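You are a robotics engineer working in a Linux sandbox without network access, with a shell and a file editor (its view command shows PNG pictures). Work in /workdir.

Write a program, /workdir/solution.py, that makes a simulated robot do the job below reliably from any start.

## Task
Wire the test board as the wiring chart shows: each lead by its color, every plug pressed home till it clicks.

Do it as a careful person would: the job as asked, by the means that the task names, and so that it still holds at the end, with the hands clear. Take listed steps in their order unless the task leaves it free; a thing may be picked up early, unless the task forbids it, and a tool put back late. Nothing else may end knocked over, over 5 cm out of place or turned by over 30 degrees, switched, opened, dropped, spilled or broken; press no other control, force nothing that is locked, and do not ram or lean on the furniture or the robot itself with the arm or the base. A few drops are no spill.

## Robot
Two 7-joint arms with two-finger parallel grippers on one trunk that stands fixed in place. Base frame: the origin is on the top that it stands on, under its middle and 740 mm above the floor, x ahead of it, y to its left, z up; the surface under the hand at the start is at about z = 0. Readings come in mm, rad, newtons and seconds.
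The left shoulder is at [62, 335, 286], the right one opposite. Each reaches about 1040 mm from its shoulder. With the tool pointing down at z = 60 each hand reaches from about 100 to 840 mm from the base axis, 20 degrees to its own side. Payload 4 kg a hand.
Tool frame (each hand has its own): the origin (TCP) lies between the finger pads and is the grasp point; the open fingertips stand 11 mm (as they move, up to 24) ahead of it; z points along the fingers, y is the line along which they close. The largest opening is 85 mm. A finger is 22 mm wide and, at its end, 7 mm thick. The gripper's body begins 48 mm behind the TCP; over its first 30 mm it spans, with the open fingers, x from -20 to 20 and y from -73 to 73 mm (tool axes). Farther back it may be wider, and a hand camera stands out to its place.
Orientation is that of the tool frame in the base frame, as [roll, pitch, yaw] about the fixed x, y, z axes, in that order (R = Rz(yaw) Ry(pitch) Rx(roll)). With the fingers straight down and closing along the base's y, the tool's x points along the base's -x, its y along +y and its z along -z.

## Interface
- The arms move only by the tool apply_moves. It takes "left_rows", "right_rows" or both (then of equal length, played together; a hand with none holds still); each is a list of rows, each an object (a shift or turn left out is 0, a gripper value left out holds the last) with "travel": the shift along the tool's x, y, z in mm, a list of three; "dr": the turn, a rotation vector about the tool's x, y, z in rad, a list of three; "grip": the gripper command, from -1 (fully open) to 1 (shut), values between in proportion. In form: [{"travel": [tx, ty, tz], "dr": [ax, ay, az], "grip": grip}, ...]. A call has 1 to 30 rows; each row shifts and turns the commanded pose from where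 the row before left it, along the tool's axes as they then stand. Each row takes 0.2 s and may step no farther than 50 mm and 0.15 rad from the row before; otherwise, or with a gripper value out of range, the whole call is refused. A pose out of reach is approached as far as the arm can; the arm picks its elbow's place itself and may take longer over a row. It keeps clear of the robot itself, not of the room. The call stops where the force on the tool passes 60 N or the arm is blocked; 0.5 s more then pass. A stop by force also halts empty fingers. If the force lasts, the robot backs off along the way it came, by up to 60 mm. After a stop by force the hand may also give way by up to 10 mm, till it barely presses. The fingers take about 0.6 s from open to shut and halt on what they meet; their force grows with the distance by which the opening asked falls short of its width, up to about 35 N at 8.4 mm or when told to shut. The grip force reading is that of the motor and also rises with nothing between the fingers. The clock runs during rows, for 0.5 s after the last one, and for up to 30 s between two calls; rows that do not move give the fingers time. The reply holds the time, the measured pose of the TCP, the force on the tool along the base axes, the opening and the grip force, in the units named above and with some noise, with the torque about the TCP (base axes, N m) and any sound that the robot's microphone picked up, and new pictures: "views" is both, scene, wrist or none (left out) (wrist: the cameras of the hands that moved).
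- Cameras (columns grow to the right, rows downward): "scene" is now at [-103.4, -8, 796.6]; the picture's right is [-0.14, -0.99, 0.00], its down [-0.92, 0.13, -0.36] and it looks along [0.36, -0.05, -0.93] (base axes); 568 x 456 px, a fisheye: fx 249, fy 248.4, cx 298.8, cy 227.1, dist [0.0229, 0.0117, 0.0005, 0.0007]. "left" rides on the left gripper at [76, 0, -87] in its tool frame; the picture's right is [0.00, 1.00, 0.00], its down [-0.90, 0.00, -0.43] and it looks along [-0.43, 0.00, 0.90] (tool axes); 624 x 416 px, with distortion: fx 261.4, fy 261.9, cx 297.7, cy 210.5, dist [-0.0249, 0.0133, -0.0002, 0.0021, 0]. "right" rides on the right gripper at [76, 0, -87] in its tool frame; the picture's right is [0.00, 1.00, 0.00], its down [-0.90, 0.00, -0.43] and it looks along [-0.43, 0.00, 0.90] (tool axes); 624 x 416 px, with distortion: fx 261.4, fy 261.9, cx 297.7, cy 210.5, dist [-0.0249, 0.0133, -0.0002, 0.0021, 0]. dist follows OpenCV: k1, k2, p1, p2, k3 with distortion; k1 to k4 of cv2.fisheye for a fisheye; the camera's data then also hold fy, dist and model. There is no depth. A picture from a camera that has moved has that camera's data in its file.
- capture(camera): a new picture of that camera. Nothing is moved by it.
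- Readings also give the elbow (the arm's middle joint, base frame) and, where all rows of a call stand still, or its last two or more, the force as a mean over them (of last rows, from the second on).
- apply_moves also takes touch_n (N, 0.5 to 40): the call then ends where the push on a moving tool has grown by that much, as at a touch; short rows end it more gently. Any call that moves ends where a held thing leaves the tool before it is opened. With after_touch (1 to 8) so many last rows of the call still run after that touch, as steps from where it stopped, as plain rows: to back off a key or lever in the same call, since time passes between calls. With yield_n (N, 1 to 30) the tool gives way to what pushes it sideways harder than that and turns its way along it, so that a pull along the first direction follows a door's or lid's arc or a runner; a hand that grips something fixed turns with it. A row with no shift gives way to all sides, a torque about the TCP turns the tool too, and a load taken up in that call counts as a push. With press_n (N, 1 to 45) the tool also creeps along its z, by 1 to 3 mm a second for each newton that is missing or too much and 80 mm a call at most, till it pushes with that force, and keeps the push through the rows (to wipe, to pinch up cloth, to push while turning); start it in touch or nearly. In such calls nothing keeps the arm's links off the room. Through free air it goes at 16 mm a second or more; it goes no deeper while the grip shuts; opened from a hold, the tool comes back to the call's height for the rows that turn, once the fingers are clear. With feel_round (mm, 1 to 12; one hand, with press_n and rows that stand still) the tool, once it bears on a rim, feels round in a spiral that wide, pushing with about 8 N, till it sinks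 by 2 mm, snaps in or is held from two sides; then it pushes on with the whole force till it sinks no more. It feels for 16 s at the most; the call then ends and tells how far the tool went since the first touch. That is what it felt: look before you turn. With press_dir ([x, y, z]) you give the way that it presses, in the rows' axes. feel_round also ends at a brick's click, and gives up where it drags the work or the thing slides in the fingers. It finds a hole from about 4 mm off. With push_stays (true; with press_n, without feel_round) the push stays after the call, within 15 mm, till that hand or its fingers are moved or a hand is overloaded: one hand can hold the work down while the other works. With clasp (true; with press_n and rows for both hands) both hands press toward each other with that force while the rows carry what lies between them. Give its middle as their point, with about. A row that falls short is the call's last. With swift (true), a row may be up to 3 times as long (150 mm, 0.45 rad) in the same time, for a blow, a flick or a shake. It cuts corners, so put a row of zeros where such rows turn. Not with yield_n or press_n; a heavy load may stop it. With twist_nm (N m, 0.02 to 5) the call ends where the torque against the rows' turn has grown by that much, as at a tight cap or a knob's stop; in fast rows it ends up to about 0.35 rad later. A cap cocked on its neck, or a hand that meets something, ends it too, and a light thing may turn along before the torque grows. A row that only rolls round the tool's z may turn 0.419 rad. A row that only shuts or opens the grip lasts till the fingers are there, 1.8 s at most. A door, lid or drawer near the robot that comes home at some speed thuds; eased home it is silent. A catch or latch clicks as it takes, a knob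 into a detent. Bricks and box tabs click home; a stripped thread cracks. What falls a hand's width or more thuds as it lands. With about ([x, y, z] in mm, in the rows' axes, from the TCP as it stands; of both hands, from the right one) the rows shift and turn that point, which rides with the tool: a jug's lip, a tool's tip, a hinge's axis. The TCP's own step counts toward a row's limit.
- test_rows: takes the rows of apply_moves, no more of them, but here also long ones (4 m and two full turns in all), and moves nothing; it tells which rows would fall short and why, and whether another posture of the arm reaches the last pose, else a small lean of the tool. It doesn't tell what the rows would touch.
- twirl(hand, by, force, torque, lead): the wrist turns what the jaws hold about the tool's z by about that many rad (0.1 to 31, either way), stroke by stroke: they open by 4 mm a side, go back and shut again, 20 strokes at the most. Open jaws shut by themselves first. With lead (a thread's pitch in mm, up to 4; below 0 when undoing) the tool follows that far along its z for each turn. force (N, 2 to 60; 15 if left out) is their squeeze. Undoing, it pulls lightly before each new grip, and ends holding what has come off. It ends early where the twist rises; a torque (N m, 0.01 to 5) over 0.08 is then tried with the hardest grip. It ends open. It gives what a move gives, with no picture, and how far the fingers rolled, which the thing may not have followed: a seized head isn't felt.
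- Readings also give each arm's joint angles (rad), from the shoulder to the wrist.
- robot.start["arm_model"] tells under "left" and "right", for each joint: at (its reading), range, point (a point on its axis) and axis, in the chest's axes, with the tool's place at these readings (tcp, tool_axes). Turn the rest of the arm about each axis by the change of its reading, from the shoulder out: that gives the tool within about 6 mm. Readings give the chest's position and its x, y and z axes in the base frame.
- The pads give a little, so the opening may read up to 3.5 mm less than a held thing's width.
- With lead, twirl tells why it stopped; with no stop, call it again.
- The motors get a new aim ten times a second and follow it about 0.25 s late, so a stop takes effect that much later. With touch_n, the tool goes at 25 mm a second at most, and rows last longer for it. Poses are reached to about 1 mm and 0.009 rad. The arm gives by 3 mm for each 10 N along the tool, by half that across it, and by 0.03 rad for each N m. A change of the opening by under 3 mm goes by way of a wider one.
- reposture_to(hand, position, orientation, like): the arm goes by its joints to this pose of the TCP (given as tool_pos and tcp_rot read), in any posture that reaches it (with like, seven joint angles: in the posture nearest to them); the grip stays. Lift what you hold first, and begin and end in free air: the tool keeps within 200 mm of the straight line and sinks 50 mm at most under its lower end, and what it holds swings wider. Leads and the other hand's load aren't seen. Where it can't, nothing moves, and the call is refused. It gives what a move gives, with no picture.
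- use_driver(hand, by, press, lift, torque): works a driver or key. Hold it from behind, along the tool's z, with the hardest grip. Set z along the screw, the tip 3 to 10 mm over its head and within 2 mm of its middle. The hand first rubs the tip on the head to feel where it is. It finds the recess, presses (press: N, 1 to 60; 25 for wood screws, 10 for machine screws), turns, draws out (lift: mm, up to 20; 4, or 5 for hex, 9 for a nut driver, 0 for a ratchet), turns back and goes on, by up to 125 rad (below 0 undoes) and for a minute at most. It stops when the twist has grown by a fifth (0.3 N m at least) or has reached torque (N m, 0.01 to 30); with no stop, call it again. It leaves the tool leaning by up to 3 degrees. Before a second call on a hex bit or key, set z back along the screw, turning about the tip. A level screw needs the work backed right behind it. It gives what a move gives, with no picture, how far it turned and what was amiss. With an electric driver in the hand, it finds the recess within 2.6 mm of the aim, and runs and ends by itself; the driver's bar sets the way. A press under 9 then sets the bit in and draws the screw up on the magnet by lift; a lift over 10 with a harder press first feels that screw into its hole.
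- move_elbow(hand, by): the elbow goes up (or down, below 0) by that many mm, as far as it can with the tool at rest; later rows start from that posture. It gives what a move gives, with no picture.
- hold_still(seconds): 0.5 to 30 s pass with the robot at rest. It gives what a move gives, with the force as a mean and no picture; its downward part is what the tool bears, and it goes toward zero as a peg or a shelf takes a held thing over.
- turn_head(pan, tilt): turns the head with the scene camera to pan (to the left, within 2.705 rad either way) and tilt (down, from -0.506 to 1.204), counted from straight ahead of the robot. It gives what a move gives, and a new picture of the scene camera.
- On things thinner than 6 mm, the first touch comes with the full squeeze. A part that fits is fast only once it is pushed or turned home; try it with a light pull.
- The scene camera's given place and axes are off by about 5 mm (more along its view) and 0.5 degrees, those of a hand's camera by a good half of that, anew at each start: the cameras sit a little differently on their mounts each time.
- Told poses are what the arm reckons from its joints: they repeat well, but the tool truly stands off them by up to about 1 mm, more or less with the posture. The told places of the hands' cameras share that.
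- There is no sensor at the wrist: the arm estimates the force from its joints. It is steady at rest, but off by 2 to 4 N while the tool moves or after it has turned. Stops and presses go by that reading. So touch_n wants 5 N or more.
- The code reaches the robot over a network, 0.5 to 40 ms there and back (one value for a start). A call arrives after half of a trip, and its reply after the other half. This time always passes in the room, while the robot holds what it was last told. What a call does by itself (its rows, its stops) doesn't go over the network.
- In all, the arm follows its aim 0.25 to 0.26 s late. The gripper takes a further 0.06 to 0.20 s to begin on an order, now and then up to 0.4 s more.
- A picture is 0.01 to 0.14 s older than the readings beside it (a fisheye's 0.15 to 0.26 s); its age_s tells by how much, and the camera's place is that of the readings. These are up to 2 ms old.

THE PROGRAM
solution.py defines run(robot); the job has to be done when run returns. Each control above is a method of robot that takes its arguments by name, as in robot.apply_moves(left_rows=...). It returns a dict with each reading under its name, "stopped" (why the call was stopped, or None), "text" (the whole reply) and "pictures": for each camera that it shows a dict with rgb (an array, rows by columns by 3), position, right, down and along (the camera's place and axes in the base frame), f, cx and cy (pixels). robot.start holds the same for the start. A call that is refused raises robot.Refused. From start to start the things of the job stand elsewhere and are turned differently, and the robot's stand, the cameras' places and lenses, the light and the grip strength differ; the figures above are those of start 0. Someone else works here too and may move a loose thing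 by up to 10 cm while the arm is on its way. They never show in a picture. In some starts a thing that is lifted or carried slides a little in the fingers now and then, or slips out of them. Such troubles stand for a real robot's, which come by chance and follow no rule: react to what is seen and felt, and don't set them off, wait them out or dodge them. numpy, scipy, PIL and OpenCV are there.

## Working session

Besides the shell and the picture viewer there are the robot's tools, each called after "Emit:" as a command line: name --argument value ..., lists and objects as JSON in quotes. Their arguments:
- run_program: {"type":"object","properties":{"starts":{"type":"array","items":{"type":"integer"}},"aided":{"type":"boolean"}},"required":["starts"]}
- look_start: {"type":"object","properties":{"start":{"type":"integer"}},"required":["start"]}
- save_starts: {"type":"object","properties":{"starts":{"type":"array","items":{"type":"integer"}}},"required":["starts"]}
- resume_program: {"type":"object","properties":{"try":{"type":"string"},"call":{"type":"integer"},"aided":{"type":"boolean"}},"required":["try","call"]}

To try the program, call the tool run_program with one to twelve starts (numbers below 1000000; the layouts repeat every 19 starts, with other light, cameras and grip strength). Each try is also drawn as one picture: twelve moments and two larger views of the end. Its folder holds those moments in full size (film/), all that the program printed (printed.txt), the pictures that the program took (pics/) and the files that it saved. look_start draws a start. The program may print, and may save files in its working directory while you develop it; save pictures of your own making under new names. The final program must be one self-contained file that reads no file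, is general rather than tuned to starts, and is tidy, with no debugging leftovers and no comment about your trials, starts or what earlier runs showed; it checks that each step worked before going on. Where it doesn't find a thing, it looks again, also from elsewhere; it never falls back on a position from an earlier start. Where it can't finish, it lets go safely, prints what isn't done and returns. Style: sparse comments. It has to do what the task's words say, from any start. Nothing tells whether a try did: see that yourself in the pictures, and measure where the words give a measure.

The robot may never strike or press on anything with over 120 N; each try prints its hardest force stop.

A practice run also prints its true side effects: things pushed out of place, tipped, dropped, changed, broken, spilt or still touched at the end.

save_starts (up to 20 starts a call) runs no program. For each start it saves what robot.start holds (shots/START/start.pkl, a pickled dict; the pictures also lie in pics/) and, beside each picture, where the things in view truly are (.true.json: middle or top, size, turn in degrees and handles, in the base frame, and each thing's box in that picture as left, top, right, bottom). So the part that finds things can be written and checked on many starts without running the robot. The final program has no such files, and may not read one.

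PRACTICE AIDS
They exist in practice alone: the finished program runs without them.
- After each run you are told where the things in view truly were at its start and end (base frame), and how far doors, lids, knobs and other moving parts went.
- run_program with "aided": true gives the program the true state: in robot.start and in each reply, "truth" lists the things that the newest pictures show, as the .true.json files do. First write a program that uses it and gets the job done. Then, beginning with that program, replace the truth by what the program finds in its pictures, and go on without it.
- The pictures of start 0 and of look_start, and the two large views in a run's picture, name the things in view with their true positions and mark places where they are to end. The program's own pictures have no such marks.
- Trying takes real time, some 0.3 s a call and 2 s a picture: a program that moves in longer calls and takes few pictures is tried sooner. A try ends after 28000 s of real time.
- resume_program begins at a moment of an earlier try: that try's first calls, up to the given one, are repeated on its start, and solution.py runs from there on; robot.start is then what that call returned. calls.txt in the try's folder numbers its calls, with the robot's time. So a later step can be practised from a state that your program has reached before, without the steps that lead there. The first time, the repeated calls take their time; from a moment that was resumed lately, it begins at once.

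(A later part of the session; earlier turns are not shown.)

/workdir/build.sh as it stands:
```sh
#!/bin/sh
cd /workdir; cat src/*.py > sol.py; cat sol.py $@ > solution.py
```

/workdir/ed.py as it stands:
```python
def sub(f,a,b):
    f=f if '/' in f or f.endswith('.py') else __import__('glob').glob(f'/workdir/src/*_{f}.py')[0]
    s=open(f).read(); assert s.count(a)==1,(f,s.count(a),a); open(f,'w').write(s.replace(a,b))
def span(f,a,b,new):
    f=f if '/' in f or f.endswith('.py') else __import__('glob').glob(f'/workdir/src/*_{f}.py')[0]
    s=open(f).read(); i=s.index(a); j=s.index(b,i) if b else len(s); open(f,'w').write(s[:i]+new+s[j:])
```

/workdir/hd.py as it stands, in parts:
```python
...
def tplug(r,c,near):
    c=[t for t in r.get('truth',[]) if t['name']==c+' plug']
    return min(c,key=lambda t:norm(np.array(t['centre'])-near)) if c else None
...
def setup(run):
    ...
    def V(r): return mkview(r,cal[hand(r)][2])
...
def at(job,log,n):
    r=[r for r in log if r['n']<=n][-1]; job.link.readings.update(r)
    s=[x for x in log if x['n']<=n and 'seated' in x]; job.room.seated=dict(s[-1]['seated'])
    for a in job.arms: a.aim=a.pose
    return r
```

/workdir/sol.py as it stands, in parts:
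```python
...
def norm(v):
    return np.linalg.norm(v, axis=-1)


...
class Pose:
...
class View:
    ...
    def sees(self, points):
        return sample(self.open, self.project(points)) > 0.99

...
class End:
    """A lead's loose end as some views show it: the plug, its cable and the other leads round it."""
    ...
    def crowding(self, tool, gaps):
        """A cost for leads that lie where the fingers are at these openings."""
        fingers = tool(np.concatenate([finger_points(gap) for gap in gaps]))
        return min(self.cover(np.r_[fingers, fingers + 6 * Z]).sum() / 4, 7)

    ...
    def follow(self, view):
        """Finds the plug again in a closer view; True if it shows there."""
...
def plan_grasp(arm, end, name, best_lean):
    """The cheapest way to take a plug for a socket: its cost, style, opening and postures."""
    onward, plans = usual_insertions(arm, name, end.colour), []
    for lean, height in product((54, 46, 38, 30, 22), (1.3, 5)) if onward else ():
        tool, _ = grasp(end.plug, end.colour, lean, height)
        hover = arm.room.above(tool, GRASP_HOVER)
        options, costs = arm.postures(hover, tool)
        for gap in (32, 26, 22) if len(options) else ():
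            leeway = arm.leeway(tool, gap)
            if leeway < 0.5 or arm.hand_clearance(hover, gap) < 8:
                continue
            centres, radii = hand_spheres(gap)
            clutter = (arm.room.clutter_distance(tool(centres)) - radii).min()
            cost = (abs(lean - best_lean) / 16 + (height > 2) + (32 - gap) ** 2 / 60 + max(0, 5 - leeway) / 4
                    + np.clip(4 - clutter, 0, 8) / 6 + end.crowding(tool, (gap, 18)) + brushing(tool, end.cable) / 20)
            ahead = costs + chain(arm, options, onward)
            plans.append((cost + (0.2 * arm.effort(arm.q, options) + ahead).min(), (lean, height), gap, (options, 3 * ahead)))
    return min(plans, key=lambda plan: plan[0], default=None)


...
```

View /workdir/v/a.png

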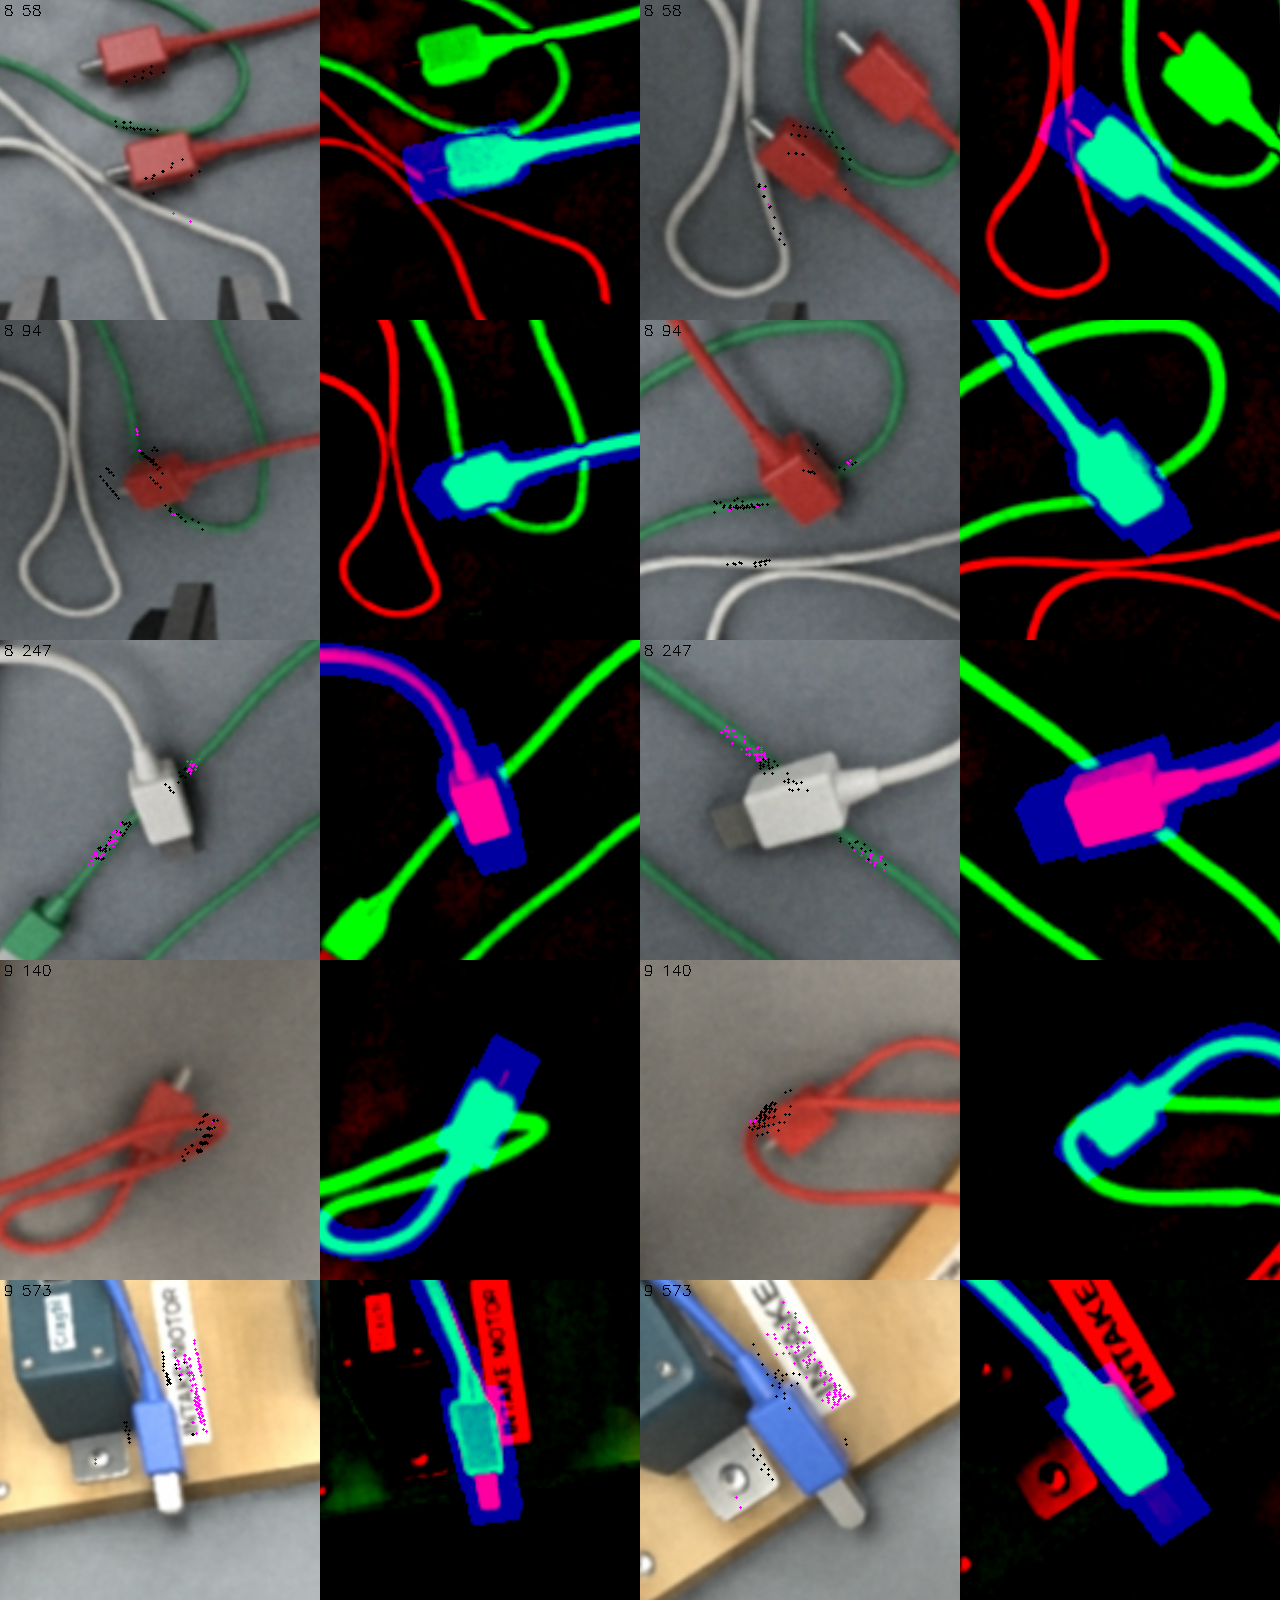

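```bash
cd /workdir && python3 - <<'EOF'
from ed import *
sub('plan','end.crowding(tool, (gap, 18)) + brushing','end.crowding(tool, (gap, 18)) / 2 + brushing')
EOF
./build.sh dbg.py; cat t_h.py; cat > t18.py <<'EOF'
from hd import *
import sol,glob,time
out=[]
sol.debug=lambda w,j,*a:out.append('(%s %.2f)'%a)
for f in sorted(x for p in sys.argv[1:] for x in glob.glob(f'runs/{p}*/log.pkl')):
    run=f.split('/')[1]; job,log,V=setup(run)
    for i,r in enumerate(log):
        if r['tag']!='hover' or log[i-1]['tag']!='inspect': continue
        rs=[x for x in log[i-3:i] if x['tag']=='inspect']; c=r['colour']
        P=r['plugs'][0][1]; s,p,R=min(rs[-1]['plugs'],key=lambda x:norm(x[1]-P))
        vs=[v for v in map(V,rs) if v.sees(p)]
        at(job,log,r['n']); e=End(vs,c,Pose(p,R)); out.clear(); t0=time.process_time(); ok=e.follow(V(r)); t0=time.process_time()-t0
        t=tplug(r,c,e.plug.p); d=e.plug.p-t['centre'] if t else np.zeros(3)
        if not ok or norm(d)>2.5 or norm(e.plug.p-P)>1.5: print(run,r['n'],c,ok,out,'err',d,'old',P-t['centre'] if t else '',f'{t0:.1f}s')
EOF
python3 t18.py 014
```

```text
from hd import *
import time
res=[]
for run in sys.argv[1:]:
    job,log,V=setup(run); prev=None
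    for r in log:
        if r['tag']!='held': continue
        h=hand(r); T=toolpose(r,h); t=tplug(r,r['hold'][0],T.p)
        if t is None: continue
        m=T.local(t['centre']); lean=np.degrees(np.arctan2(T.R[2,0],-T.R[2,2]))
        H=Hold(*r['hold'][:3],r['hold'][-1])
        if abs(lean+8)<1: H=prev
        t0=time.process_time(); prev=F=H.measured(V(r),T); t0=time.process_time()-t0
        ts=min(t['tilt']-lean,-t['tilt']-lean,key=lambda s:abs(s-F.slant)); tip=Hold(H.colour,m,ts,H.wide).tip
        e=[F.slant-ts,*(F.tip-tip)[[0,2]]]; res.append([H.slant>30,*e])
        if abs(e[0])>6 or norm(np.array(e[1:]))>4: print(run[-2:],r['n'],H.colour,f'{H.slant:.0f} {ts:.0f}',np.array(e))
res=np.array(res)
for k in (1,0): print(res[res[:,0]==k].mean(0),res[res[:,0]==k].std(0),t0)
014_start0 222 blue True ['([0.4 0.1 0.1] 0.99)'] err [2.9 1.2 0.4] old [2.9 1.2 0.4] 0.1s
014_start0 246 blue True ['([0.2 0.  0.2] 1.00)'] err [2.7 0.6 0.5] old [2.7 0.6 0.5] 0.1s
014_start0 356 white True ['([ 0.7 16.9  0.1] 0.71)'] err [0. 0. 0.] old  0.1s
014_start0 370 yellow True ['([ 0.  -0.1 -0.7] 1.00)'] err [3.2 2.4 0.4] old [3.2 2.4 0.4] 0.0s
014_start0 405 yellow True ['([0.3 0.1 0.9] 1.00)'] err [3.5 1.5 0.5] old [3.5 1.5 0.5] 0.1s
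014_start0 523 white False ['([1.6 7.6 0.5] 0.44)'] err [ 13.8 782.2 -14.7] old [ 14.2 779.  -14.4] 0.2s
014_start0 535 white True ['([-2.2  3.3 -3.8] 0.59)'] err [-62.4 786.7 -16.1] old [-61.9 784.4 -15.4] 0.2s
014_start0 551 white True ['([-0.3  0.   0.5] 0.63)'] err [-64.9 803.9 -16. ] old [-64.9 803.9 -16. ] 0.1s
014_start0 565 white True ['([-4.4  0.5  3. ] 0.48)'] err [-66.7 804.  -13.5] old [-66.7 804.  -13.5] 0.1s
014_start0 579 white True ['([-0.   0.2  0.2] 0.75)'] err [-63.3 804.9 -16.2] old [-63.3 804.9 -16.2] 0.2s
014_start0 595 white True ['([ 1.9 -0.   0.2] 0.54)'] err [ 13.4 791.3 -17.1] old [ 10.8 791.5 -16.3] 0.1s
014_start0 609 white True ['([ 0.5  3.5 -0. ] 0.47)'] err [ 16.  801.2 -14.7] old [ 15.8 798.6 -14.4] 0.1s
014_start0 623 white True ['([-0.3 -0.2  0.3] 0.80)'] err [-63.6 804.6 -15. ] old [-63.6 804.6 -15. ] 0.2s
014_start0 637 white False ['([ 0.8  9.7 -1.4] 0.32)'] err [  9.7 789.5 -15. ] old [ 10.6 799.2 -16.3] 0.1s
014_start0 644 white True ['([-2.4  0.9  0.7] 0.51)'] err [-67.1 810.2 -13.9] old [-67.1 810.2 -13.9] 0.1s
014_start1 500 yellow True ['([-0.4 -0.8 -0.3] 1.00)'] err [2.8 0.1 1.1] old [2.8 0.1 1.1] 0.1s
014_start14 364 blue True ['([ 0.2  0.1 -0.1] 1.00)'] err [2.5 1.8 0. ] old [2.5 1.8 0. ] 0.0s
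014_start14 441 white True ['([ 0.4  0.3 -0.9] 0.93)'] err [ 0.4 -2.2 -1.1] old [ 0.4 -2.2 -1.1] 0.1s
014_start3 62 red True ['([-0.1 -0.1  0. ] 1.00)'] err [ 1.8  1.1 -1.4] old [ 1.8  1.1 -1.4] 0.0s
014_start3 215 white True ['([-0.1  0.2 -0.2] 1.00)'] err [ 2.8 -0.5 -1.5] old [ 2.8 -0.5 -1.5] 0.1s
014_start3 252 white True ['([-0.8 -0.6 -0.7] 0.73)'] err [ 3.1  1.3 -1.5] old [ 3.1  1.3 -1.5] 0.2s
014_start3 371 green True ['([-0.5 -0.7 -2.5] 1.00)'] err [3.4 1.1 0.3] old [3.4 1.1 0.3] 0.1s
014_start3 406 green True ['([-0.2 -0.7 -0.7] 0.95)'] err [ 3.1 -0.  -0.8] old [ 3.1 -0.  -0.8] 0.0s
014_start4 140 blue True ['([ 0.4 -0.5 -0.6] 1.00)'] err [ 2.  -2.1 -0.1] old [ 2.  -2.1 -0.1] 0.1s
014_start4 260 white True ['([ 1.4 -0.6  0.5] 0.94)'] err [2.9 1.3 0.2] old [ 1.9  1.5 -0.3] 0.1s
014_start4 331 yellow True ['([ 0.9 -1.2 -0.1] 0.75)'] err [ 3.7 -0.3  2.8] old [ 3.7 -0.3  2.8] 0.1s
014_start4 351 green True ['([ 0.7  0.3 -0.8] 0.98)'] err [ 2.8  0.1 -0.2] old [ 2.8  0.1 -0.2] 0.1s
014_start4 430 yellow False ['([-0.8 -1.4 -0. ] 0.29)'] err [-1.1 -1.4  1.2] old [-1.9 -2.8  1.2] 0.1s
014_start4 444 yellow False ['([-0.5 -1.7  0.1] 0.33)'] err [-0.6 -2.2  0.8] old [-1.1 -3.9  0.9] 0.1s
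014_start4 458 yellow False ['([-0.3 -1.   0.1] 0.32)'] err [-0.8 -2.7  1. ] old [-1.1 -3.6  1.1] 0.1s
014_start4 472 yellow False ['([-0.5 -1.9  0.4] 0.33)'] err [-0.5 -2.1  1. ] old [-1.1 -4.   1.3] 0.1s
014_start4 486 yellow False ['([-0.3 -0.9 -0.1] 0.32)'] err [-0.6 -2.5  0.8] old [-0.8 -3.4  0.7] 0.1s
014_start4 500 yellow False ['([-0.5 -1.5  0.2] 0.33)'] err [-0.6 -2.2  0.7] old [-1.1 -3.7  0.9] 0.1s
014_start4 514 yellow False ['([-0.5 -1.4  0.2] 0.32)'] err [-0.8 -3.   1.1] old [-1.3 -4.3  1.3] 0.1s
014_start4 528 yellow False ['([-1.2 -2.7  0.4] 0.25)'] err [-0.2 -1.4  1. ] old [-1.4 -4.1  1.4] 0.1s
014_start4 542 yellow False ['([-1.  -2.9  0.3] 0.33)'] err [-0.4 -1.4  0.7] old [-1.4 -4.3  0.9] 0.1s
014_start4 556 yellow False ['([-0.5 -1.3  0. ] 0.33)'] err [-0.9 -2.7  0.8] old [-1.4 -4.   0.9] 0.1s
014_start6 323 white True ['([0.  1.9 0.1] 0.92)'] err [-0.5  2.2  0.9] old [-0.4  0.5  1.1] 0.1s
014_start6 359 yellow True ['([-0.  -0.4 -0. ] 1.00)'] err [1.9 1.1 1.7] old [1.9 1.1 1.7] 0.0s
014_start8 250 white True ['([-0.7 -0.4 -0.3] 0.90)'] err [ 2.4  0.2 -0.8] old [ 2.4  0.2 -0.8] 0.1s
014_start8 293 yellow True ['([-0.1  0.5 -0.1] 1.00)'] err [2.1 0.9 2. ] old [2.1 0.9 2. ] 0.1s
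014_start8 372 green True ['([ 0.  -0.3  0.5] 0.99)'] err [ 2.4 -2.3  1.3] old [ 2.4 -2.3  1.3] 0.0s
014_start9 532 red True ['([0.3 0.4 0.1] 0.96)'] err [ 1.1 -1.3 -2.5] old [ 1.1 -1.3 -2.5] 0.1s
014_start9 578 blue True ['([-0.4 -0.5  0.1] 0.97)'] err [-0.2 -0.4  1.7] old [ 1.1 -1.  -0.2] 0.1s
014_start9 843 green True ['([-2.   1.5 -0.3] 0.99)'] err [-2.9  2.   1.6] old [-2.3  0.3  0.2] 0.1s
```

```bash
cd /workdir && sed -i 's/H.measured(V(r),T)/H.measured(V(r),T,0.4)/' t_h.py && python3 t_h.py 014_start1 014_start3 014_start8 014_start9 2>&1 | tail -40; python3 -m pyflakes sol.py 2>&1 | grep -v debug | head
```

```text
t1 180 blue 44 44 [ 6.   0.6 -0.9]
t1 351 green 52 52 [10.6  3.3 -4.7]
t3 180 blue 49 42 [ 8.2  0.8 -2.4]
t8 102 red 50 55 [-2.5 -1.5  4.6]
t8 114 red 4 7 [-1.8 -0.8  4.3]
t8 179 blue 49 44 [ 6.   0.6 -2.3]
t8 307 yellow 7 4 [ 8.5  1.8 -0. ]
t9 70 red 46 44 [ 6.   1.8 -1.4]
t9 127 red 57 57 [-27.  -10.   11.4]
t9 148 red 63 68 [-10.6  -2.3   5. ]
t9 370 white 34 37 [10.8  2.1 -1.8]
t9 390 white 8 9 [18.2  6.  -2.7]
t9 455 yellow 46 44 [ 6.2  1.  -1.9]
t9 595 blue 12 40 [ 7.4  5.2 -5.3]
t9 597 blue 10 -16 [11.   7.  -1.4]
t9 603 blue 7 -38 [35.4 14.2  4. ]
t9 605 blue -2 -36 [28.3 12.8  3.1]
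t9 607 blue -6 50 [-55.1 -19.6   7.2]
t9 614 blue -3 80 [-82.1 -23.2  20.2]
t9 616 blue 2 80 [-77.6 -22.3  19.9]
t9 618 blue -0 -76 [76.  25.1 18.9]
t9 625 blue -3 -86 [83.8 20.9 26. ]
t9 690 green 54 52 [ 8.   0.6 -1.9]
[ 1.   1.8 -0.5 -0.2] [0.  5.9 2.1 2.5] 0.12967092000000235
[ 0.   0.  -0.2  0.3] [ 0.  14.4  4.6  3.8] 0.12967092000000235
python3.13: No module named pyflakes
```

Emit:
run_program --starts '[0,4,9,21,24,26,11,13,15,16,17,18]' --aided true

```text
start 0: the program ran to its end; ended at 1003 s after 530 calls; force stops 0; side effects: none; picture: runs/017_start0/film.png
truly, at the start (base frame, mm): red lead middle [346.0, -381.0, 3.0]; red plug middle [233.0, -376.0, 7.0], turned -104.0 degrees; yellow lead middle [353.0, 284.0, 3.0]; yellow plug middle [242.0, 256.0, 7.0], turned -65.0 degrees; yellow plug middle [259.0, 217.0, 7.0], turned -65.0 degrees; green lead middle [245.0, -233.0, 3.0]; green plug middle [161.0, -152.0, 7.0], turned -96.0 degrees; green plug middle [157.0, -194.0, 7.0], turned -96.0 degrees; blue lead middle [240.0, 205.0, 9.0]; blue plug middle [133.0, 246.0, 7.0], turned -99.0 degrees; blue plug middle [127.0, 204.0, 7.0], turned -99.0 degrees; white lead middle [248.0, -389.0, 4.0]; wiring chart middle [612.0, -21.0, 133.0], turned -87.0 degrees
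truly, at the end (base frame, mm): red lead middle [405.0, -61.0, 71.0]; red plug middle [432.0, -58.0, 58.0], turned -180.0 degrees; yellow lead middle [340.0, 52.0, 90.0]; yellow plug middle [315.0, 117.0, 56.0], turned 89.0 degrees; green lead middle [283.0, -73.0, 62.0]; blue lead middle [436.0, 62.0, 77.0]; blue plug middle [420.0, 117.0, 56.0], turned -90.0 degrees; blue plug middle [355.0, 40.0, 53.0], turned 88.0 degrees; white lead middle [338.0, -141.0, 68.0]; green gear middle [240.0, 550.0, 6.0], turned 46.0 degrees; brass pinion middle [320.0, 560.0, 12.0], turned 29.0 degrees; black pinion middle [320.0, 500.0, 6.0], turned 80.0 degrees; red gear middle [240.0, 455.0, 6.0], turned 97.0 degrees; lift motor middle [325.0, 430.0, 17.0], turned -86.0 degrees; cover plate middle [410.0, 497.0, 20.0], turned -90.0 degrees; plate rest middle [410.0, 495.0, 7.0], turned -90.0 degrees
w POWER 0.82 -1.0
[993 #526] review BATTERY 0.71 -0.5
[993 #526] review PORT 2 0.77 0.5
[993 #526] review LEFT MOTOR 0.80 -1.0
[993 #526] review PORT 3 0.88 0.0
[993 #526] review RIGHT MOTOR 0.95 -0.8
[993 #526] review INTAKE MOTOR 0.92 -1.0
[993 #526] review PORT 5 0.83 -0.5
[993 #526] review PORT 8 0.84 -1.5
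[993 #526] review BUMP SWITCH 0.74 -1.5
All leads are wired as the chart shows.
[1002 #529] END 10 cpu 87 ['snap', 'snap', 'snap', 'snap', 'snap', 'snap', 'snap', 'snap', 'snap', 'snap']

start 4: the program ran to its end; ended at 1172 s after 599 calls; force stops 0; side effects: none; picture: runs/017_start4/film.png
truly, at the start (base frame, mm): red lead middle [274.0, -160.0, 3.0]; red plug middle [158.0, -156.0, 7.0], turned -67.0 degrees; red plug middle [174.0, -194.0, 7.0], turned -67.0 degrees; yellow lead middle [414.0, 317.0, 3.0]; yellow plug middle [301.0, 339.0, 7.0], turned -90.0 degrees; yellow plug middle [301.0, 297.0, 7.0], turned -90.0 degrees; green lead middle [240.0, -137.0, 5.0]; green plug middle [148.0, -68.0, 7.0], turned -113.0 degrees; green plug middle [131.0, -106.0, 7.0], turned -113.0 degrees; blue lead middle [253.0, 349.0, 3.0]; white lead middle [270.0, -377.0, 3.0]; white plug middle [162.0, -337.0, 7.0], turned -100.0 degrees; wiring chart middle [609.0, 88.0, 133.0], turned -86.0 degrees; lift motor middle [325.0, 530.0, 17.0], turned -86.0 degrees
truly, at the end (base frame, mm): red lead middle [414.0, 20.0, 65.0]; red plug middle [324.0, 17.0, 55.0], turned 150.0 degrees; red plug middle [432.0, 42.0, 57.0], turned 30.0 degrees; yellow lead middle [313.0, 198.0, 72.0]; yellow plug middle [315.0, 216.0, 58.0], turned -90.0 degrees; yellow plug middle [302.0, 109.0, 53.0], turned 90.0 degrees; green lead middle [258.0, -13.0, 77.0]; green plug middle [315.0, -83.0, 56.0], turned 90.0 degrees; green plug middle [302.0, 78.0, 53.0], turned -90.0 degrees; blue lead middle [339.0, 208.0, 70.0]; blue plug middle [355.0, 140.0, 53.0], turned -90.0 degrees; blue plug middle [420.0, 218.0, 56.0], turned 90.0 degrees; white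 lead middle [339.0, -33.0, 68.0]; white plug middle [420.0, -70.0, 49.0], turned 90.0 degrees; white plug middle [355.0, 47.0, 53.0], turned -90.0 degrees; green gear middle [240.0, 650.0, 6.0], turned 46.0 degrees
R 0.85 2.0
[1160 #594] review BATTERY 0.78 0.2
[1160 #594] review LEFT MOTOR 0.70 3.5
[1160 #594] review PORT 2 0.85 -0.2
[1160 #594] review RIGHT MOTOR 0.63 -2.0
[1160 #594] review PORT 3 0.89 1.2
[1160 #594] review INTAKE MOTOR 0.89 0.0
[1160 #594] review PORT 5 0.71 -0.5
[1160 #594] review PORT 8 0.79 0.0
[1160 #594] review BUMP SWITCH 0.80 -0.6
All leads are wired as the chart shows.
[1171 #598] END 10 cpu 103 ['snap', 'snap', 'snap', 'snap', 'snap', 'snap', 'snap', 'snap', 'snap', 'snap']

start 9: the program ran to its end; ended at 1280 s after 680 calls; force stops 0; side effects: none; picture: runs/017_start9/film.png
truly, at the start (base frame, mm): red lead middle [229.0, -326.0, 3.0]; red plug middle [130.0, -274.0, 7.0], turned -69.0 degrees; red plug middle [145.0, -314.0, 7.0], turned -69.0 degrees; yellow lead middle [285.0, 173.0, 3.0]; yellow plug middle [171.0, 191.0, 7.0], turned -88.0 degrees; yellow plug middle [172.0, 149.0, 7.0], turned -88.0 degrees; green lead middle [398.0, -299.0, 3.0]; green plug middle [281.0, -288.0, 7.0], turned -76.0 degrees; green plug middle [291.0, -329.0, 7.0], turned -76.0 degrees; blue lead middle [192.0, 159.0, 5.0]; blue plug middle [76.0, 151.0, 7.0], turned -71.0 degrees; blue plug middle [90.0, 111.0, 7.0], turned -71.0 degrees; white lead middle [267.0, -431.0, 3.0]; wiring chart middle [524.0, -48.0, 133.0], turned -89.0 degrees
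truly, at the end (base frame, mm): red lead middle [337.0, -150.0, 67.0]; red plug middle [274.0, -134.0, 54.0], turned -150.0 degrees; red plug middle [382.0, -108.0, 56.0], turned 0.0 degrees; yellow lead middle [207.0, 44.0, 97.0]; yellow plug middle [252.0, -42.0, 53.0], turned -90.0 degrees; yellow plug middle [265.0, 67.0, 56.0], turned 90.0 degrees; green lead middle [224.0, -164.0, 130.0]; green plug middle [252.0, -72.0, 53.0], turned 90.0 degrees; green plug middle [265.0, -233.0, 56.0], turned 90.0 degrees; blue lead middle [391.0, -12.0, 79.0]; blue plug middle [370.0, 67.0, 56.0], turned -90.0 degrees; blue plug middle [305.0, -10.0, 53.0], turned -90.0 degrees; white lead middle [338.0, -145.0, 73.0]; white plug middle [370.0, -220.0, 49.0], turned 91.0 degrees; white plug middle [305.0, -103.0, 53.0], turned 90.0 degrees; brass pinion middle [270.0, 510.0, 12.0], turned 29.0 degrees
1263 #674] review POWER 0.88 0.4
[1263 #674] review PORT 2 0.86 1.1
[1263 #674] review LEFT MOTOR 0.92 0.5
[1263 #674] review PORT 3 0.84 1.5
[1263 #674] review RIGHT MOTOR 0.91 -0.1
[1263 #674] review PORT 5 0.90 0.5
[1263 #674] review INTAKE MOTOR 0.90 0.7
[1263 #674] review PORT 8 0.79 -0.5
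[1263 #674] review BUMP SWITCH 0.58 -1.4
All leads are wired as the chart shows.
[1279 #679] END 10 cpu 108 ['snap', 'snap', 'snap', 'pop', 'snap', 'snap', 'snap', 'snap', 'snap', 'snap', 'snap', 'snap']

start 21: the program ran to its end; ended at 1193 s after 650 calls; force stops 0; side effects: none; picture: runs/017_start21/film.png
truly, at the start (base frame, mm): red lead middle [254.0, -300.0, 7.0]; yellow lead middle [441.0, 242.0, 3.0]; yellow plug middle [326.0, 251.0, 7.0], turned -84.0 degrees; yellow plug middle [330.0, 209.0, 7.0], turned -84.0 degrees; green lead middle [359.0, -252.0, 3.0]; green plug middle [242.0, -265.0, 7.0], turned -55.0 degrees; green plug middle [266.0, -299.0, 7.0], turned -55.0 degrees; blue lead middle [305.0, 267.0, 3.0]; blue plug middle [235.0, 250.0, 7.0], turned -119.0 degrees; blue plug middle [214.0, 213.0, 7.0], turned -119.0 degrees; white lead middle [248.0, -419.0, 3.0]; wiring chart middle [591.0, -142.0, 133.0], turned -98.0 degrees
truly, at the end (base frame, mm): red lead middle [388.0, -128.0, 91.0]; red plug middle [324.0, -84.0, 55.0], turned -150.0 degrees; yellow lead middle [369.0, 54.0, 107.0]; yellow plug middle [302.0, 9.0, 53.0], turned -90.0 degrees; yellow plug middle [315.0, 117.0, 56.0], turned -90.0 degrees; green lead middle [347.0, -94.0, 118.0]; green plug middle [315.0, -183.0, 56.0], turned 90.0 degrees; green plug middle [302.0, -22.0, 53.0], turned -89.0 degrees; blue lead middle [405.0, 24.0, 84.0]; blue plug middle [420.0, 117.0, 56.0], turned 90.0 degrees; blue plug middle [355.0, 40.0, 53.0], turned 90.0 degrees; white lead middle [337.0, -142.0, 80.0]; white plug middle [420.0, -170.0, 49.0], turned 90.0 degrees; white plug middle [355.0, -52.0, 53.0], turned -90.0 degrees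; green gear middle [240.0, 550.0, 6.0], turned 46.0 degrees; brass pinion middle [320.0, 560.0, 12.0], turned 29.0 degrees
[1181 #645] review POWER 0.69 1.0
[1181 #645] review LEFT MOTOR 0.89 2.9
[1181 #645] review PORT 2 0.89 3.1
[1181 #645] review RIGHT MOTOR 0.84 -0.1
[1181 #645] review PORT 3 0.87 1.3
[1181 #645] review INTAKE MOTOR 0.91 1.0
[1181 #645] review PORT 5 0.81 1.2
[1181 #645] review PORT 8 0.58 0.0
[1181 #645] review BUMP SWITCH 0.43 -1.0
All leads are wired as the chart shows.
[1192 #649] END 10 cpu 100 ['snap', 'snap', 'snap', 'snap', 'snap', 'pop', 'snap', 'snap', 'snap', 'snap', 'snap', 'snap']

start 24: the program ran to its end; ended at 974 s after 525 calls; force stops 0; side effects: none; picture: runs/017_start24/film.png
truly, at the start (base frame, mm): red lead middle [465.0, -241.0, 3.0]; red plug middle [349.0, -245.0, 7.0], turned -70.0 degrees; red plug middle [364.0, -284.0, 7.0], turned -70.0 degrees; yellow lead middle [335.0, 278.0, 14.0]; yellow plug middle [242.0, 307.0, 7.0], turned -122.0 degrees; yellow plug middle [220.0, 272.0, 7.0], turned -122.0 degrees; green lead middle [228.0, -101.0, 3.0]; green plug middle [159.0, -32.0, 7.0], turned -71.0 degrees; green plug middle [172.0, -71.0, 7.0], turned -71.0 degrees; blue lead middle [342.0, 430.0, 3.0]; blue plug middle [229.0, 449.0, 7.0], turned -89.0 degrees; blue plug middle [230.0, 407.0, 7.0], turned -89.0 degrees; white lead middle [287.0, -264.0, 3.0]; white plug middle [197.0, -188.0, 7.0], turned -106.0 degrees; white plug middle [185.0, -228.0, 7.0], turned -106.0 degrees; wiring chart middle [580.0, 8.0, 133.0], turned -86.0 degrees
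truly, at the end (base frame, mm): red lead middle [384.0, 97.0, 85.0]; red plug middle [324.0, 16.0, 54.0], turned -89.0 degrees; yellow lead middle [364.0, 144.0, 114.0]; yellow plug middle [302.0, 110.0, 53.0], turned -90.0 degrees; yellow plug middle [315.0, 217.0, 56.0], turned 90.0 degrees; green lead middle [348.0, -12.0, 96.0]; green plug middle [302.0, 78.0, 53.0], turned -90.0 degrees; green plug middle [315.0, -83.0, 56.0], turned 91.0 degrees; blue lead middle [338.0, 214.0, 77.0]; blue plug middle [355.0, 140.0, 53.0], turned -90.0 degrees; blue plug middle [420.0, 217.0, 56.0], turned 90.0 degrees; white lead middle [356.0, -55.0, 103.0]; white plug middle [355.0, 46.0, 53.0], turned 90.0 degrees; white plug middle [420.0, -70.0, 49.0], turned 90.0 degrees; green gear middle [240.0, 650.0, 6.0], turned 46.0 degrees; red gear middle [240.0, 555.0, 6.0], turned 97.0 degrees
 review POWER 0.77 -0.3
[962 #518] review BATTERY 0.89 0.0
[962 #518] review PORT 2 0.84 1.0
[962 #518] review LEFT MOTOR 0.74 3.5
[962 #518] review PORT 3 0.91 1.0
[962 #518] review RIGHT MOTOR 0.77 -0.5
[962 #518] review INTAKE MOTOR 0.89 2.2
[962 #518] review PORT 5 0.17 4.3
[962 #518] review BUMP SWITCH 0.73 -1.2
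[962 #518] review PORT 8 0.74 2.0
All leads are wired as the chart shows.
[973 #522] END 10 cpu 92 ['snap', 'snap', 'snap', 'snap', 'snap', 'snap', 'snap', 'snap', 'snap', 'snap']

start 26: the program ran to its end; ended at 1264 s after 634 calls; force stops 0; side effects: none; picture: runs/017_start26/film.png
truly, at the start (base frame, mm): red lead middle [268.0, -340.0, 3.0]; red plug middle [167.0, -286.0, 7.0], turned -105.0 degrees; red plug middle [155.0, -327.0, 7.0], turned -107.0 degrees; yellow lead middle [234.0, 198.0, 3.0]; yellow plug middle [142.0, 229.0, 7.0], turned -126.0 degrees; yellow plug middle [117.0, 195.0, 7.0], turned -126.0 degrees; green lead middle [366.0, -311.0, 3.0]; green plug middle [268.0, -248.0, 7.0], turned -114.0 degrees; green plug middle [255.0, -288.0, 7.0], turned -112.0 degrees; blue lead middle [391.0, 325.0, 3.0]; blue plug middle [285.0, 370.0, 7.0], turned -103.0 degrees; blue plug middle [276.0, 329.0, 7.0], turned -103.0 degrees; white lead middle [410.0, -393.0, 3.0]; white plug middle [296.0, -411.0, 7.0], turned -70.0 degrees; white plug middle [310.0, -451.0, 7.0], turned -70.0 degrees; wiring chart middle [615.0, -119.0, 133.0], turned -93.0 degrees
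truly, at the end (base frame, mm): red lead middle [408.0, -57.0, 68.0]; red plug middle [324.0, -84.0, 54.0], turned -149.0 degrees; red plug middle [433.0, -57.0, 59.0], turned 146.0 degrees; yellow lead middle [302.0, 42.0, 76.0]; yellow plug middle [315.0, 117.0, 56.0], turned 90.0 degrees; yellow plug middle [303.0, 9.0, 53.0], turned 90.0 degrees; green lead middle [265.0, -105.0, 114.0]; green plug middle [302.0, -22.0, 53.0], turned 89.0 degrees; green plug middle [315.0, -182.0, 56.0], turned 90.0 degrees; blue lead middle [350.0, 129.0, 80.0]; blue plug middle [355.0, 40.0, 53.0], turned -90.0 degrees; blue plug middle [420.0, 117.0, 56.0], turned 89.0 degrees; white lead middle [342.0, -139.0, 114.0]; white plug middle [354.0, -54.0, 54.0], turned 91.0 degrees; white plug middle [420.0, -170.0, 49.0], turned 91.0 degrees; green gear middle [240.0, 550.0, 6.0], turned 46.0 degrees
ERY 0.67 0.7
[1253 #629] review POWER 0.75 -0.8
[1253 #629] review PORT 2 0.61 2.0
[1253 #629] review LEFT MOTOR 0.75 1.0
[1253 #629] review RIGHT MOTOR 0.88 -1.7
[1253 #629] review PORT 3 0.83 -1.0
[1253 #629] review PORT 5 0.82 -0.8
[1253 #629] review INTAKE MOTOR 0.88 1.5
[1253 #629] review PORT 8 0.75 0.6
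[1253 #629] review BUMP SWITCH 0.76 -1.0
All leads are wired as the chart shows.
[1263 #633] END 10 cpu 98 ['snap', 'snap', 'snap', 'snap', 'snap', 'snap', 'snap', 'snap', 'snap', 'snap']

start 11: the program ran to its end; ended at 906 s after 486 calls; force stops 0; side effects: none; picture: runs/017_start11/film.png
truly, at the start (base frame, mm): red lead middle [352.0, -317.0, 3.0]; yellow lead middle [498.0, 326.0, 3.0]; yellow plug middle [385.0, 308.0, 7.0], turned -70.0 degrees; yellow plug middle [399.0, 268.0, 7.0], turned -70.0 degrees; green lead middle [303.0, -195.0, 3.0]; green plug middle [187.0, -203.0, 7.0], turned -50.0 degrees; green plug middle [214.0, -235.0, 7.0], turned -50.0 degrees; blue lead middle [490.0, 387.0, 3.0]; blue plug middle [375.0, 391.0, 7.0], turned -82.0 degrees; blue plug middle [381.0, 350.0, 7.0], turned -82.0 degrees; white lead middle [258.0, -401.0, 3.0]; wiring chart middle [608.0, -27.0, 133.0], turned -89.0 degrees; lift motor middle [325.0, 480.0, 17.0], turned -86.0 degrees
truly, at the end (base frame, mm): red lead middle [356.0, 36.0, 81.0]; red plug middle [324.0, -34.0, 54.0], turned -120.0 degrees; yellow lead middle [368.0, 107.0, 115.0]; yellow plug middle [302.0, 60.0, 53.0], turned -90.0 degrees; yellow plug middle [315.0, 167.0, 56.0], turned -90.0 degrees; green lead middle [353.0, -30.0, 79.0]; green plug middle [315.0, -132.0, 56.0], turned 90.0 degrees; green plug middle [302.0, 28.0, 53.0], turned 90.0 degrees; blue lead middle [373.0, 182.0, 71.0]; blue plug middle [355.0, 90.0, 53.0], turned -90.0 degrees; blue plug middle [420.0, 167.0, 56.0], turned -90.0 degrees; white lead middle [340.0, -95.0, 73.0]; white plug middle [420.0, -120.0, 49.0], turned 90.0 degrees; white plug middle [355.0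, -2.0, 53.0], turned -90.0 degrees; green gear middle [240.0, 600.0, 6.0], turned 46.0 degrees; brass pinion middle [320.0, 610.0, 12.0], turned 29.0 degrees
81] review BATTERY 0.86 0.8
[895 #481] review POWER 0.83 0.2
[895 #481] review PORT 2 0.82 3.5
[895 #481] review LEFT MOTOR 0.58 0.5
[895 #481] review PORT 3 0.80 1.4
[895 #481] review RIGHT MOTOR 0.86 0.0
[895 #481] review INTAKE MOTOR 0.78 5.0
[895 #481] review PORT 5 0.46 0.5
[895 #481] review PORT 8 0.72 1.0
[895 #481] review BUMP SWITCH 0.71 1.0
All leads are wired as the chart shows.
[905 #485] END 10 cpu 77 ['snap', 'snap', 'snap', 'snap', 'snap', 'snap', 'snap', 'snap', 'snap', 'snap']

start 13: the program ran to its end; ended at 1279 s after 651 calls; force stops 0; side effects: none; picture: runs/017_start13/film.png
truly, at the start (base frame, mm): red lead middle [293.0, -241.0, 3.0]; red plug middle [180.0, -239.0, 7.0], turned -81.0 degrees; red plug middle [187.0, -280.0, 7.0], turned -81.0 degrees; yellow lead middle [224.0, 300.0, 3.0]; yellow plug middle [119.0, 254.0, 7.0], turned -58.0 degrees; yellow plug middle [142.0, 218.0, 7.0], turned -58.0 degrees; green lead middle [253.0, -143.0, 3.0]; green plug middle [148.0, -90.0, 7.0], turned -95.0 degrees; green plug middle [144.0, -132.0, 7.0], turned -95.0 degrees; blue lead middle [273.0, 418.0, 3.0]; blue plug middle [170.0, 368.0, 7.0], turned -74.0 degrees; white lead middle [373.0, -433.0, 3.0]; white plug middle [296.0, -348.0, 7.0], turned -128.0 degrees; white plug middle [270.0, -381.0, 7.0], turned -128.0 degrees; wiring chart middle [591.0, 160.0, 133.0], turned -93.0 degrees
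truly, at the end (base frame, mm): red lead middle [387.0, 83.0, 66.0]; red plug middle [324.0, 16.0, 55.0], turned -149.0 degrees; red plug middle [432.0, 42.0, 56.0], turned 31.0 degrees; yellow lead middle [261.0, 197.0, 78.0]; yellow plug middle [302.0, 109.0, 53.0], turned -90.0 degrees; yellow plug middle [315.0, 217.0, 56.0], turned 89.0 degrees; green lead middle [352.0, -1.0, 118.0]; blue lead middle [348.0, 227.0, 80.0]; blue plug middle [355.0, 140.0, 53.0], turned -89.0 degrees; blue plug middle [420.0, 217.0, 56.0], turned 89.0 degrees; white lead middle [372.0, 28.0, 77.0]; white plug middle [356.0, 48.0, 54.0], turned 90.0 degrees; green gear middle [240.0, 650.0, 6.0], turned 46.0 degrees; red gear middle [240.0, 555.0, 6.0], turned 97.0 degrees; brass pinion middle [320.0, 660.0, 12.0], turned 29.0 degrees; black pinion middle [320.0, 600.0, 6.0], turned 80.0 degrees
TERY 0.87 -0.7
[1267 #646] review POWER 0.71 -0.5
[1267 #646] review PORT 2 0.87 0.8
[1267 #646] review LEFT MOTOR 0.70 2.0
[1267 #646] review RIGHT MOTOR 0.85 -0.2
[1267 #646] review PORT 3 0.87 2.0
[1267 #646] review INTAKE MOTOR 0.85 2.0
[1267 #646] review PORT 5 0.83 0.8
[1267 #646] review PORT 8 0.55 -1.5
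[1267 #646] review BUMP SWITCH 0.19 0.7
All leads are wired as the chart shows.
[1278 #650] END 10 cpu 96 ['snap', 'snap', 'snap', 'snap', 'snap', 'snap', 'snap', 'snap', 'snap', 'snap']

start 15: the program ran to its end; ended at 1036 s after 526 calls; force stops 0; side effects: none; picture: runs/017_start15/film.png
truly, at the start (base frame, mm): red lead middle [457.0, -230.0, 3.0]; red plug middle [345.0, -215.0, 7.0], turned -87.0 degrees; red plug middle [347.0, -257.0, 7.0], turned -87.0 degrees; yellow lead middle [499.0, 380.0, 3.0]; yellow plug middle [391.0, 340.0, 7.0], turned -58.0 degrees; yellow plug middle [412.0, 303.0, 7.0], turned -59.0 degrees; green lead middle [237.0, -111.0, 3.0]; green plug middle [206.0, -18.0, 7.0], turned -82.0 degrees; green plug middle [212.0, -60.0, 7.0], turned -82.0 degrees; blue lead middle [299.0, 336.0, 3.0]; blue plug middle [201.0, 396.0, 7.0], turned -111.0 degrees; blue plug middle [186.0, 357.0, 7.0], turned -111.0 degrees; white lead middle [314.0, -350.0, 3.0]; white plug middle [200.0, -334.0, 7.0], turned -88.0 degrees; white plug middle [202.0, -376.0, 7.0], turned -88.0 degrees; wiring chart middle [608.0, 73.0, 133.0], turned -86.0 degrees
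truly, at the end (base frame, mm): red lead middle [411.0, 55.0, 76.0]; red plug middle [324.0, 16.0, 54.0], turned -90.0 degrees; yellow lead middle [258.0, 180.0, 124.0]; yellow plug middle [315.0, 217.0, 56.0], turned -90.0 degrees; yellow plug middle [302.0, 110.0, 53.0], turned 90.0 degrees; green lead middle [325.0, 24.0, 81.0]; blue lead middle [334.0, 203.0, 62.0]; blue plug middle [355.0, 140.0, 53.0], turned -90.0 degrees; blue plug middle [419.0, 217.0, 56.0], turned 90.0 degrees; white lead middle [338.0, -35.0, 69.0]; white plug middle [355.0, 47.0, 53.0], turned -90.0 degrees; green gear middle [240.0, 650.0, 6.0], turned 46.0 degrees; red gear middle [240.0, 555.0, 6.0], turned 97.0 degrees; brass pinion middle [320.0, 660.0, 12.0], turned 29.0 degrees; black pinion middle [320.0, 600.0, 6.0], turned 80.0 degrees; lift motor middle [325.0, 530.0, 17.0], turned -86.0 degrees
WER 0.52 2.0
[1025 #521] review BATTERY 0.65 -0.5
[1025 #521] review PORT 2 0.91 0.7
[1025 #521] review LEFT MOTOR 0.91 1.0
[1025 #521] review PORT 3 0.79 0.2
[1025 #521] review RIGHT MOTOR 0.77 -0.5
[1025 #521] review INTAKE MOTOR 0.90 0.0
[1025 #521] review PORT 5 0.91 1.0
[1025 #521] review BUMP SWITCH 0.62 -1.5
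[1025 #521] review PORT 8 0.62 0.5
All leads are wired as the chart shows.
[1035 #525] END 10 cpu 82 ['snap', 'snap', 'snap', 'snap', 'snap', 'snap', 'snap', 'snap', 'snap', 'snap']

start 16: the program ran to its end; ended at 900 s after 478 calls; force stops 0; side effects: none; picture: runs/017_start16/film.png
truly, at the start (base frame, mm): red lead middle [443.0, -241.0, 3.0]; red plug middle [330.0, -233.0, 7.0], turned -83.0 degrees; red plug middle [334.0, -275.0, 7.0], turned -83.0 degrees; yellow lead middle [272.0, 307.0, 4.0]; yellow plug middle [165.0, 303.0, 7.0], turned -91.0 degrees; yellow plug middle [164.0, 261.0, 7.0], turned -91.0 degrees; green lead middle [351.0, -158.0, 3.0]; green plug middle [235.0, -167.0, 7.0], turned -69.0 degrees; green plug middle [250.0, -206.0, 7.0], turned -69.0 degrees; blue lead middle [263.0, 383.0, 3.0]; white lead middle [274.0, -331.0, 3.0]; white plug middle [160.0, -312.0, 7.0], turned -89.0 degrees; white plug middle [161.0, -354.0, 7.0], turned -89.0 degrees; wiring chart middle [600.0, 68.0, 133.0], turned -89.0 degrees
truly, at the end (base frame, mm): red lead middle [408.0, 55.0, 78.0]; red plug middle [324.0, 16.0, 54.0], turned -91.0 degrees; red plug middle [432.0, 41.0, 57.0], turned 121.0 degrees; yellow lead middle [369.0, 158.0, 83.0]; yellow plug middle [302.0, 110.0, 53.0], turned -90.0 degrees; yellow plug middle [315.0, 217.0, 56.0], turned 90.0 degrees; green lead middle [246.0, -13.0, 106.0]; blue lead middle [346.0, 223.0, 82.0]; blue plug middle [355.0, 141.0, 53.0], turned -90.0 degrees; blue plug middle [420.0, 217.0, 56.0], turned 90.0 degrees; white lead middle [339.0, -44.0, 73.0]; white plug middle [355.0, 48.0, 53.0], turned -90.0 degrees; green gear middle [240.0, 650.0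, 6.0], turned 46.0 degrees; red gear middle [240.0, 555.0, 6.0], turned 97.0 degrees; brass pinion middle [320.0, 660.0, 12.0], turned 29.0 degrees; black pinion middle [320.0, 600.0, 6.0], turned 80.0 degrees
3] review POWER 0.83 1.3
[888 #473] review BATTERY 0.90 1.2
[888 #473] review PORT 2 0.85 1.7
[888 #473] review LEFT MOTOR 0.64 0.8
[888 #473] review PORT 3 0.89 2.0
[888 #473] review RIGHT MOTOR 0.93 0.5
[888 #473] review INTAKE MOTOR 0.97 1.2
[888 #473] review PORT 5 0.63 -2.0
[888 #473] review BUMP SWITCH 0.73 0.4
[888 #473] review PORT 8 0.78 0.0
All leads are wired as the chart shows.
[899 #477] END 10 cpu 71 ['snap', 'snap', 'snap', 'snap', 'snap', 'snap', 'snap', 'snap', 'snap', 'snap']

start 17: the program ran to its end; ended at 883 s after 485 calls; force stops 0; side effects: none; picture: runs/017_start17/film.png
truly, at the start (base frame, mm): red lead middle [463.0, -326.0, 3.0]; red plug middle [376.0, -254.0, 7.0], turned -119.0 degrees; red plug middle [355.0, -291.0, 7.0], turned -119.0 degrees; yellow lead middle [275.0, 347.0, 3.0]; yellow plug middle [160.0, 322.0, 7.0], turned -55.0 degrees; yellow plug middle [184.0, 288.0, 7.0], turned -55.0 degrees; green lead middle [292.0, -150.0, 3.0]; green plug middle [177.0, -131.0, 7.0], turned -83.0 degrees; green plug middle [182.0, -173.0, 7.0], turned -83.0 degrees; blue lead middle [367.0, 411.0, 3.0]; blue plug middle [255.0, 434.0, 7.0], turned -91.0 degrees; blue plug middle [254.0, 392.0, 7.0], turned -91.0 degrees; white lead middle [456.0, -411.0, 3.0]; white plug middle [358.0, -351.0, 7.0], turned -111.0 degrees; white plug middle [343.0, -390.0, 7.0], turned -111.0 degrees; wiring chart middle [610.0, 52.0, 133.0], turned -86.0 degrees
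truly, at the end (base frame, mm): red lead middle [407.0, 59.0, 78.0]; red plug middle [324.0, 16.0, 55.0], turned -90.0 degrees; red plug middle [432.0, 42.0, 57.0], turned 120.0 degrees; yellow lead middle [320.0, 177.0, 150.0]; yellow plug middle [302.0, 109.0, 53.0], turned -90.0 degrees; yellow plug middle [315.0, 217.0, 56.0], turned 90.0 degrees; green lead middle [345.0, 1.0, 95.0]; blue lead middle [338.0, 205.0, 70.0]; blue plug middle [355.0, 140.0, 53.0], turned -90.0 degrees; blue plug middle [420.0, 217.0, 56.0], turned 90.0 degrees; white lead middle [428.0, 5.0, 127.0]; white plug middle [420.0, -70.0, 49.0], turned -90.0 degrees; white plug middle [355.0, 47.0, 53.0], turned -90.0 degrees; green gear middle [240.0, 650.0, 6.0], turned 46.0 degrees; red gear middle [240.0, 555.0, 6.0], turned 97.0 degrees; brass pinion middle [320.0, 660.0, 12.0], turned 29.0 degrees
 review BATTERY 0.82 -0.7
[872 #480] review POWER 0.72 0.4
[872 #480] review LEFT MOTOR 0.86 1.6
[872 #480] review PORT 2 0.91 2.2
[872 #480] review RIGHT MOTOR 0.79 0.8
[872 #480] review PORT 3 0.72 0.7
[872 #480] review PORT 5 0.75 0.0
[872 #480] review INTAKE MOTOR 0.43 2.9
[872 #480] review PORT 8 0.75 -0.5
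[872 #480] review BUMP SWITCH 0.72 -0.7
All leads are wired as the chart shows.
[882 #484] END 10 cpu 70 ['snap', 'snap', 'snap', 'snap', 'snap', 'snap', 'snap', 'snap', 'snap', 'snap']

start 18: the program ran to its end; ended at 896 s after 486 calls; force stops 0; side effects: none; picture: runs/017_start18/film.png
truly, at the start (base frame, mm): red lead middle [280.0, -275.0, 3.0]; red plug middle [170.0, -245.0, 7.0], turned -95.0 degrees; red plug middle [167.0, -287.0, 7.0], turned -95.0 degrees; yellow lead middle [315.0, 263.0, 27.0]; yellow plug middle [209.0, 276.0, 7.0], turned -80.0 degrees; yellow plug middle [216.0, 234.0, 7.0], turned -80.0 degrees; green lead middle [280.0, -144.0, 3.0]; green plug middle [164.0, -122.0, 7.0], turned -79.0 degrees; green plug middle [172.0, -164.0, 7.0], turned -79.0 degrees; blue lead middle [296.0, 395.0, 3.0]; blue plug middle [183.0, 415.0, 7.0], turned -90.0 degrees; blue plug middle [184.0, 373.0, 7.0], turned -90.0 degrees; white lead middle [508.0, -298.0, 3.0]; white plug middle [393.0, -301.0, 7.0], turned -78.0 degrees; white plug middle [402.0, -342.0, 7.0], turned -78.0 degrees; wiring chart middle [602.0, 32.0, 133.0], turned -84.0 degrees
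truly, at the end (base frame, mm): red lead middle [371.0, 90.0, 74.0]; red plug middle [324.0, 16.0, 54.0], turned -120.0 degrees; red plug middle [432.0, 42.0, 57.0], turned 60.0 degrees; yellow lead middle [364.0, 163.0, 114.0]; yellow plug middle [302.0, 109.0, 53.0], turned -90.0 degrees; yellow plug middle [315.0, 217.0, 56.0], turned 90.0 degrees; green lead middle [350.0, 3.0, 104.0]; blue lead middle [338.0, 203.0, 67.0]; blue plug middle [355.0, 140.0, 53.0], turned -90.0 degrees; blue plug middle [420.0, 217.0, 56.0], turned 90.0 degrees; white lead middle [353.0, -21.0, 71.0]; white plug middle [420.0, -70.0, 49.0], turned -90.0 degrees; white plug middle [355.0, 48.0, 53.0], turned -90.0 degrees; green gear middle [240.0, 650.0, 6.0], turned 46.0 degrees; red gear middle [240.0, 555.0, 6.0], turned 97.0 degrees; brass pinion middle [320.0, 660.0, 12.0], turned 29.0 degrees
1] review POWER 0.72 1.0
[884 #481] review BATTERY 0.89 1.5
[884 #481] review LEFT MOTOR 0.87 2.2
[884 #481] review PORT 2 0.86 2.0
[884 #481] review PORT 3 0.86 1.1
[884 #481] review RIGHT MOTOR 0.89 1.5
[884 #481] review PORT 5 0.39 1.7
[884 #481] review INTAKE MOTOR 0.90 2.5
[884 #481] review PORT 8 0.62 2.0
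[884 #481] review BUMP SWITCH 0.70 -1.0
All leads are wired as the chart shows.
[895 #485] END 10 cpu 73 ['snap', 'snap', 'snap', 'snap', 'snap', 'snap', 'snap', 'snap', 'snap', 'snap']
```

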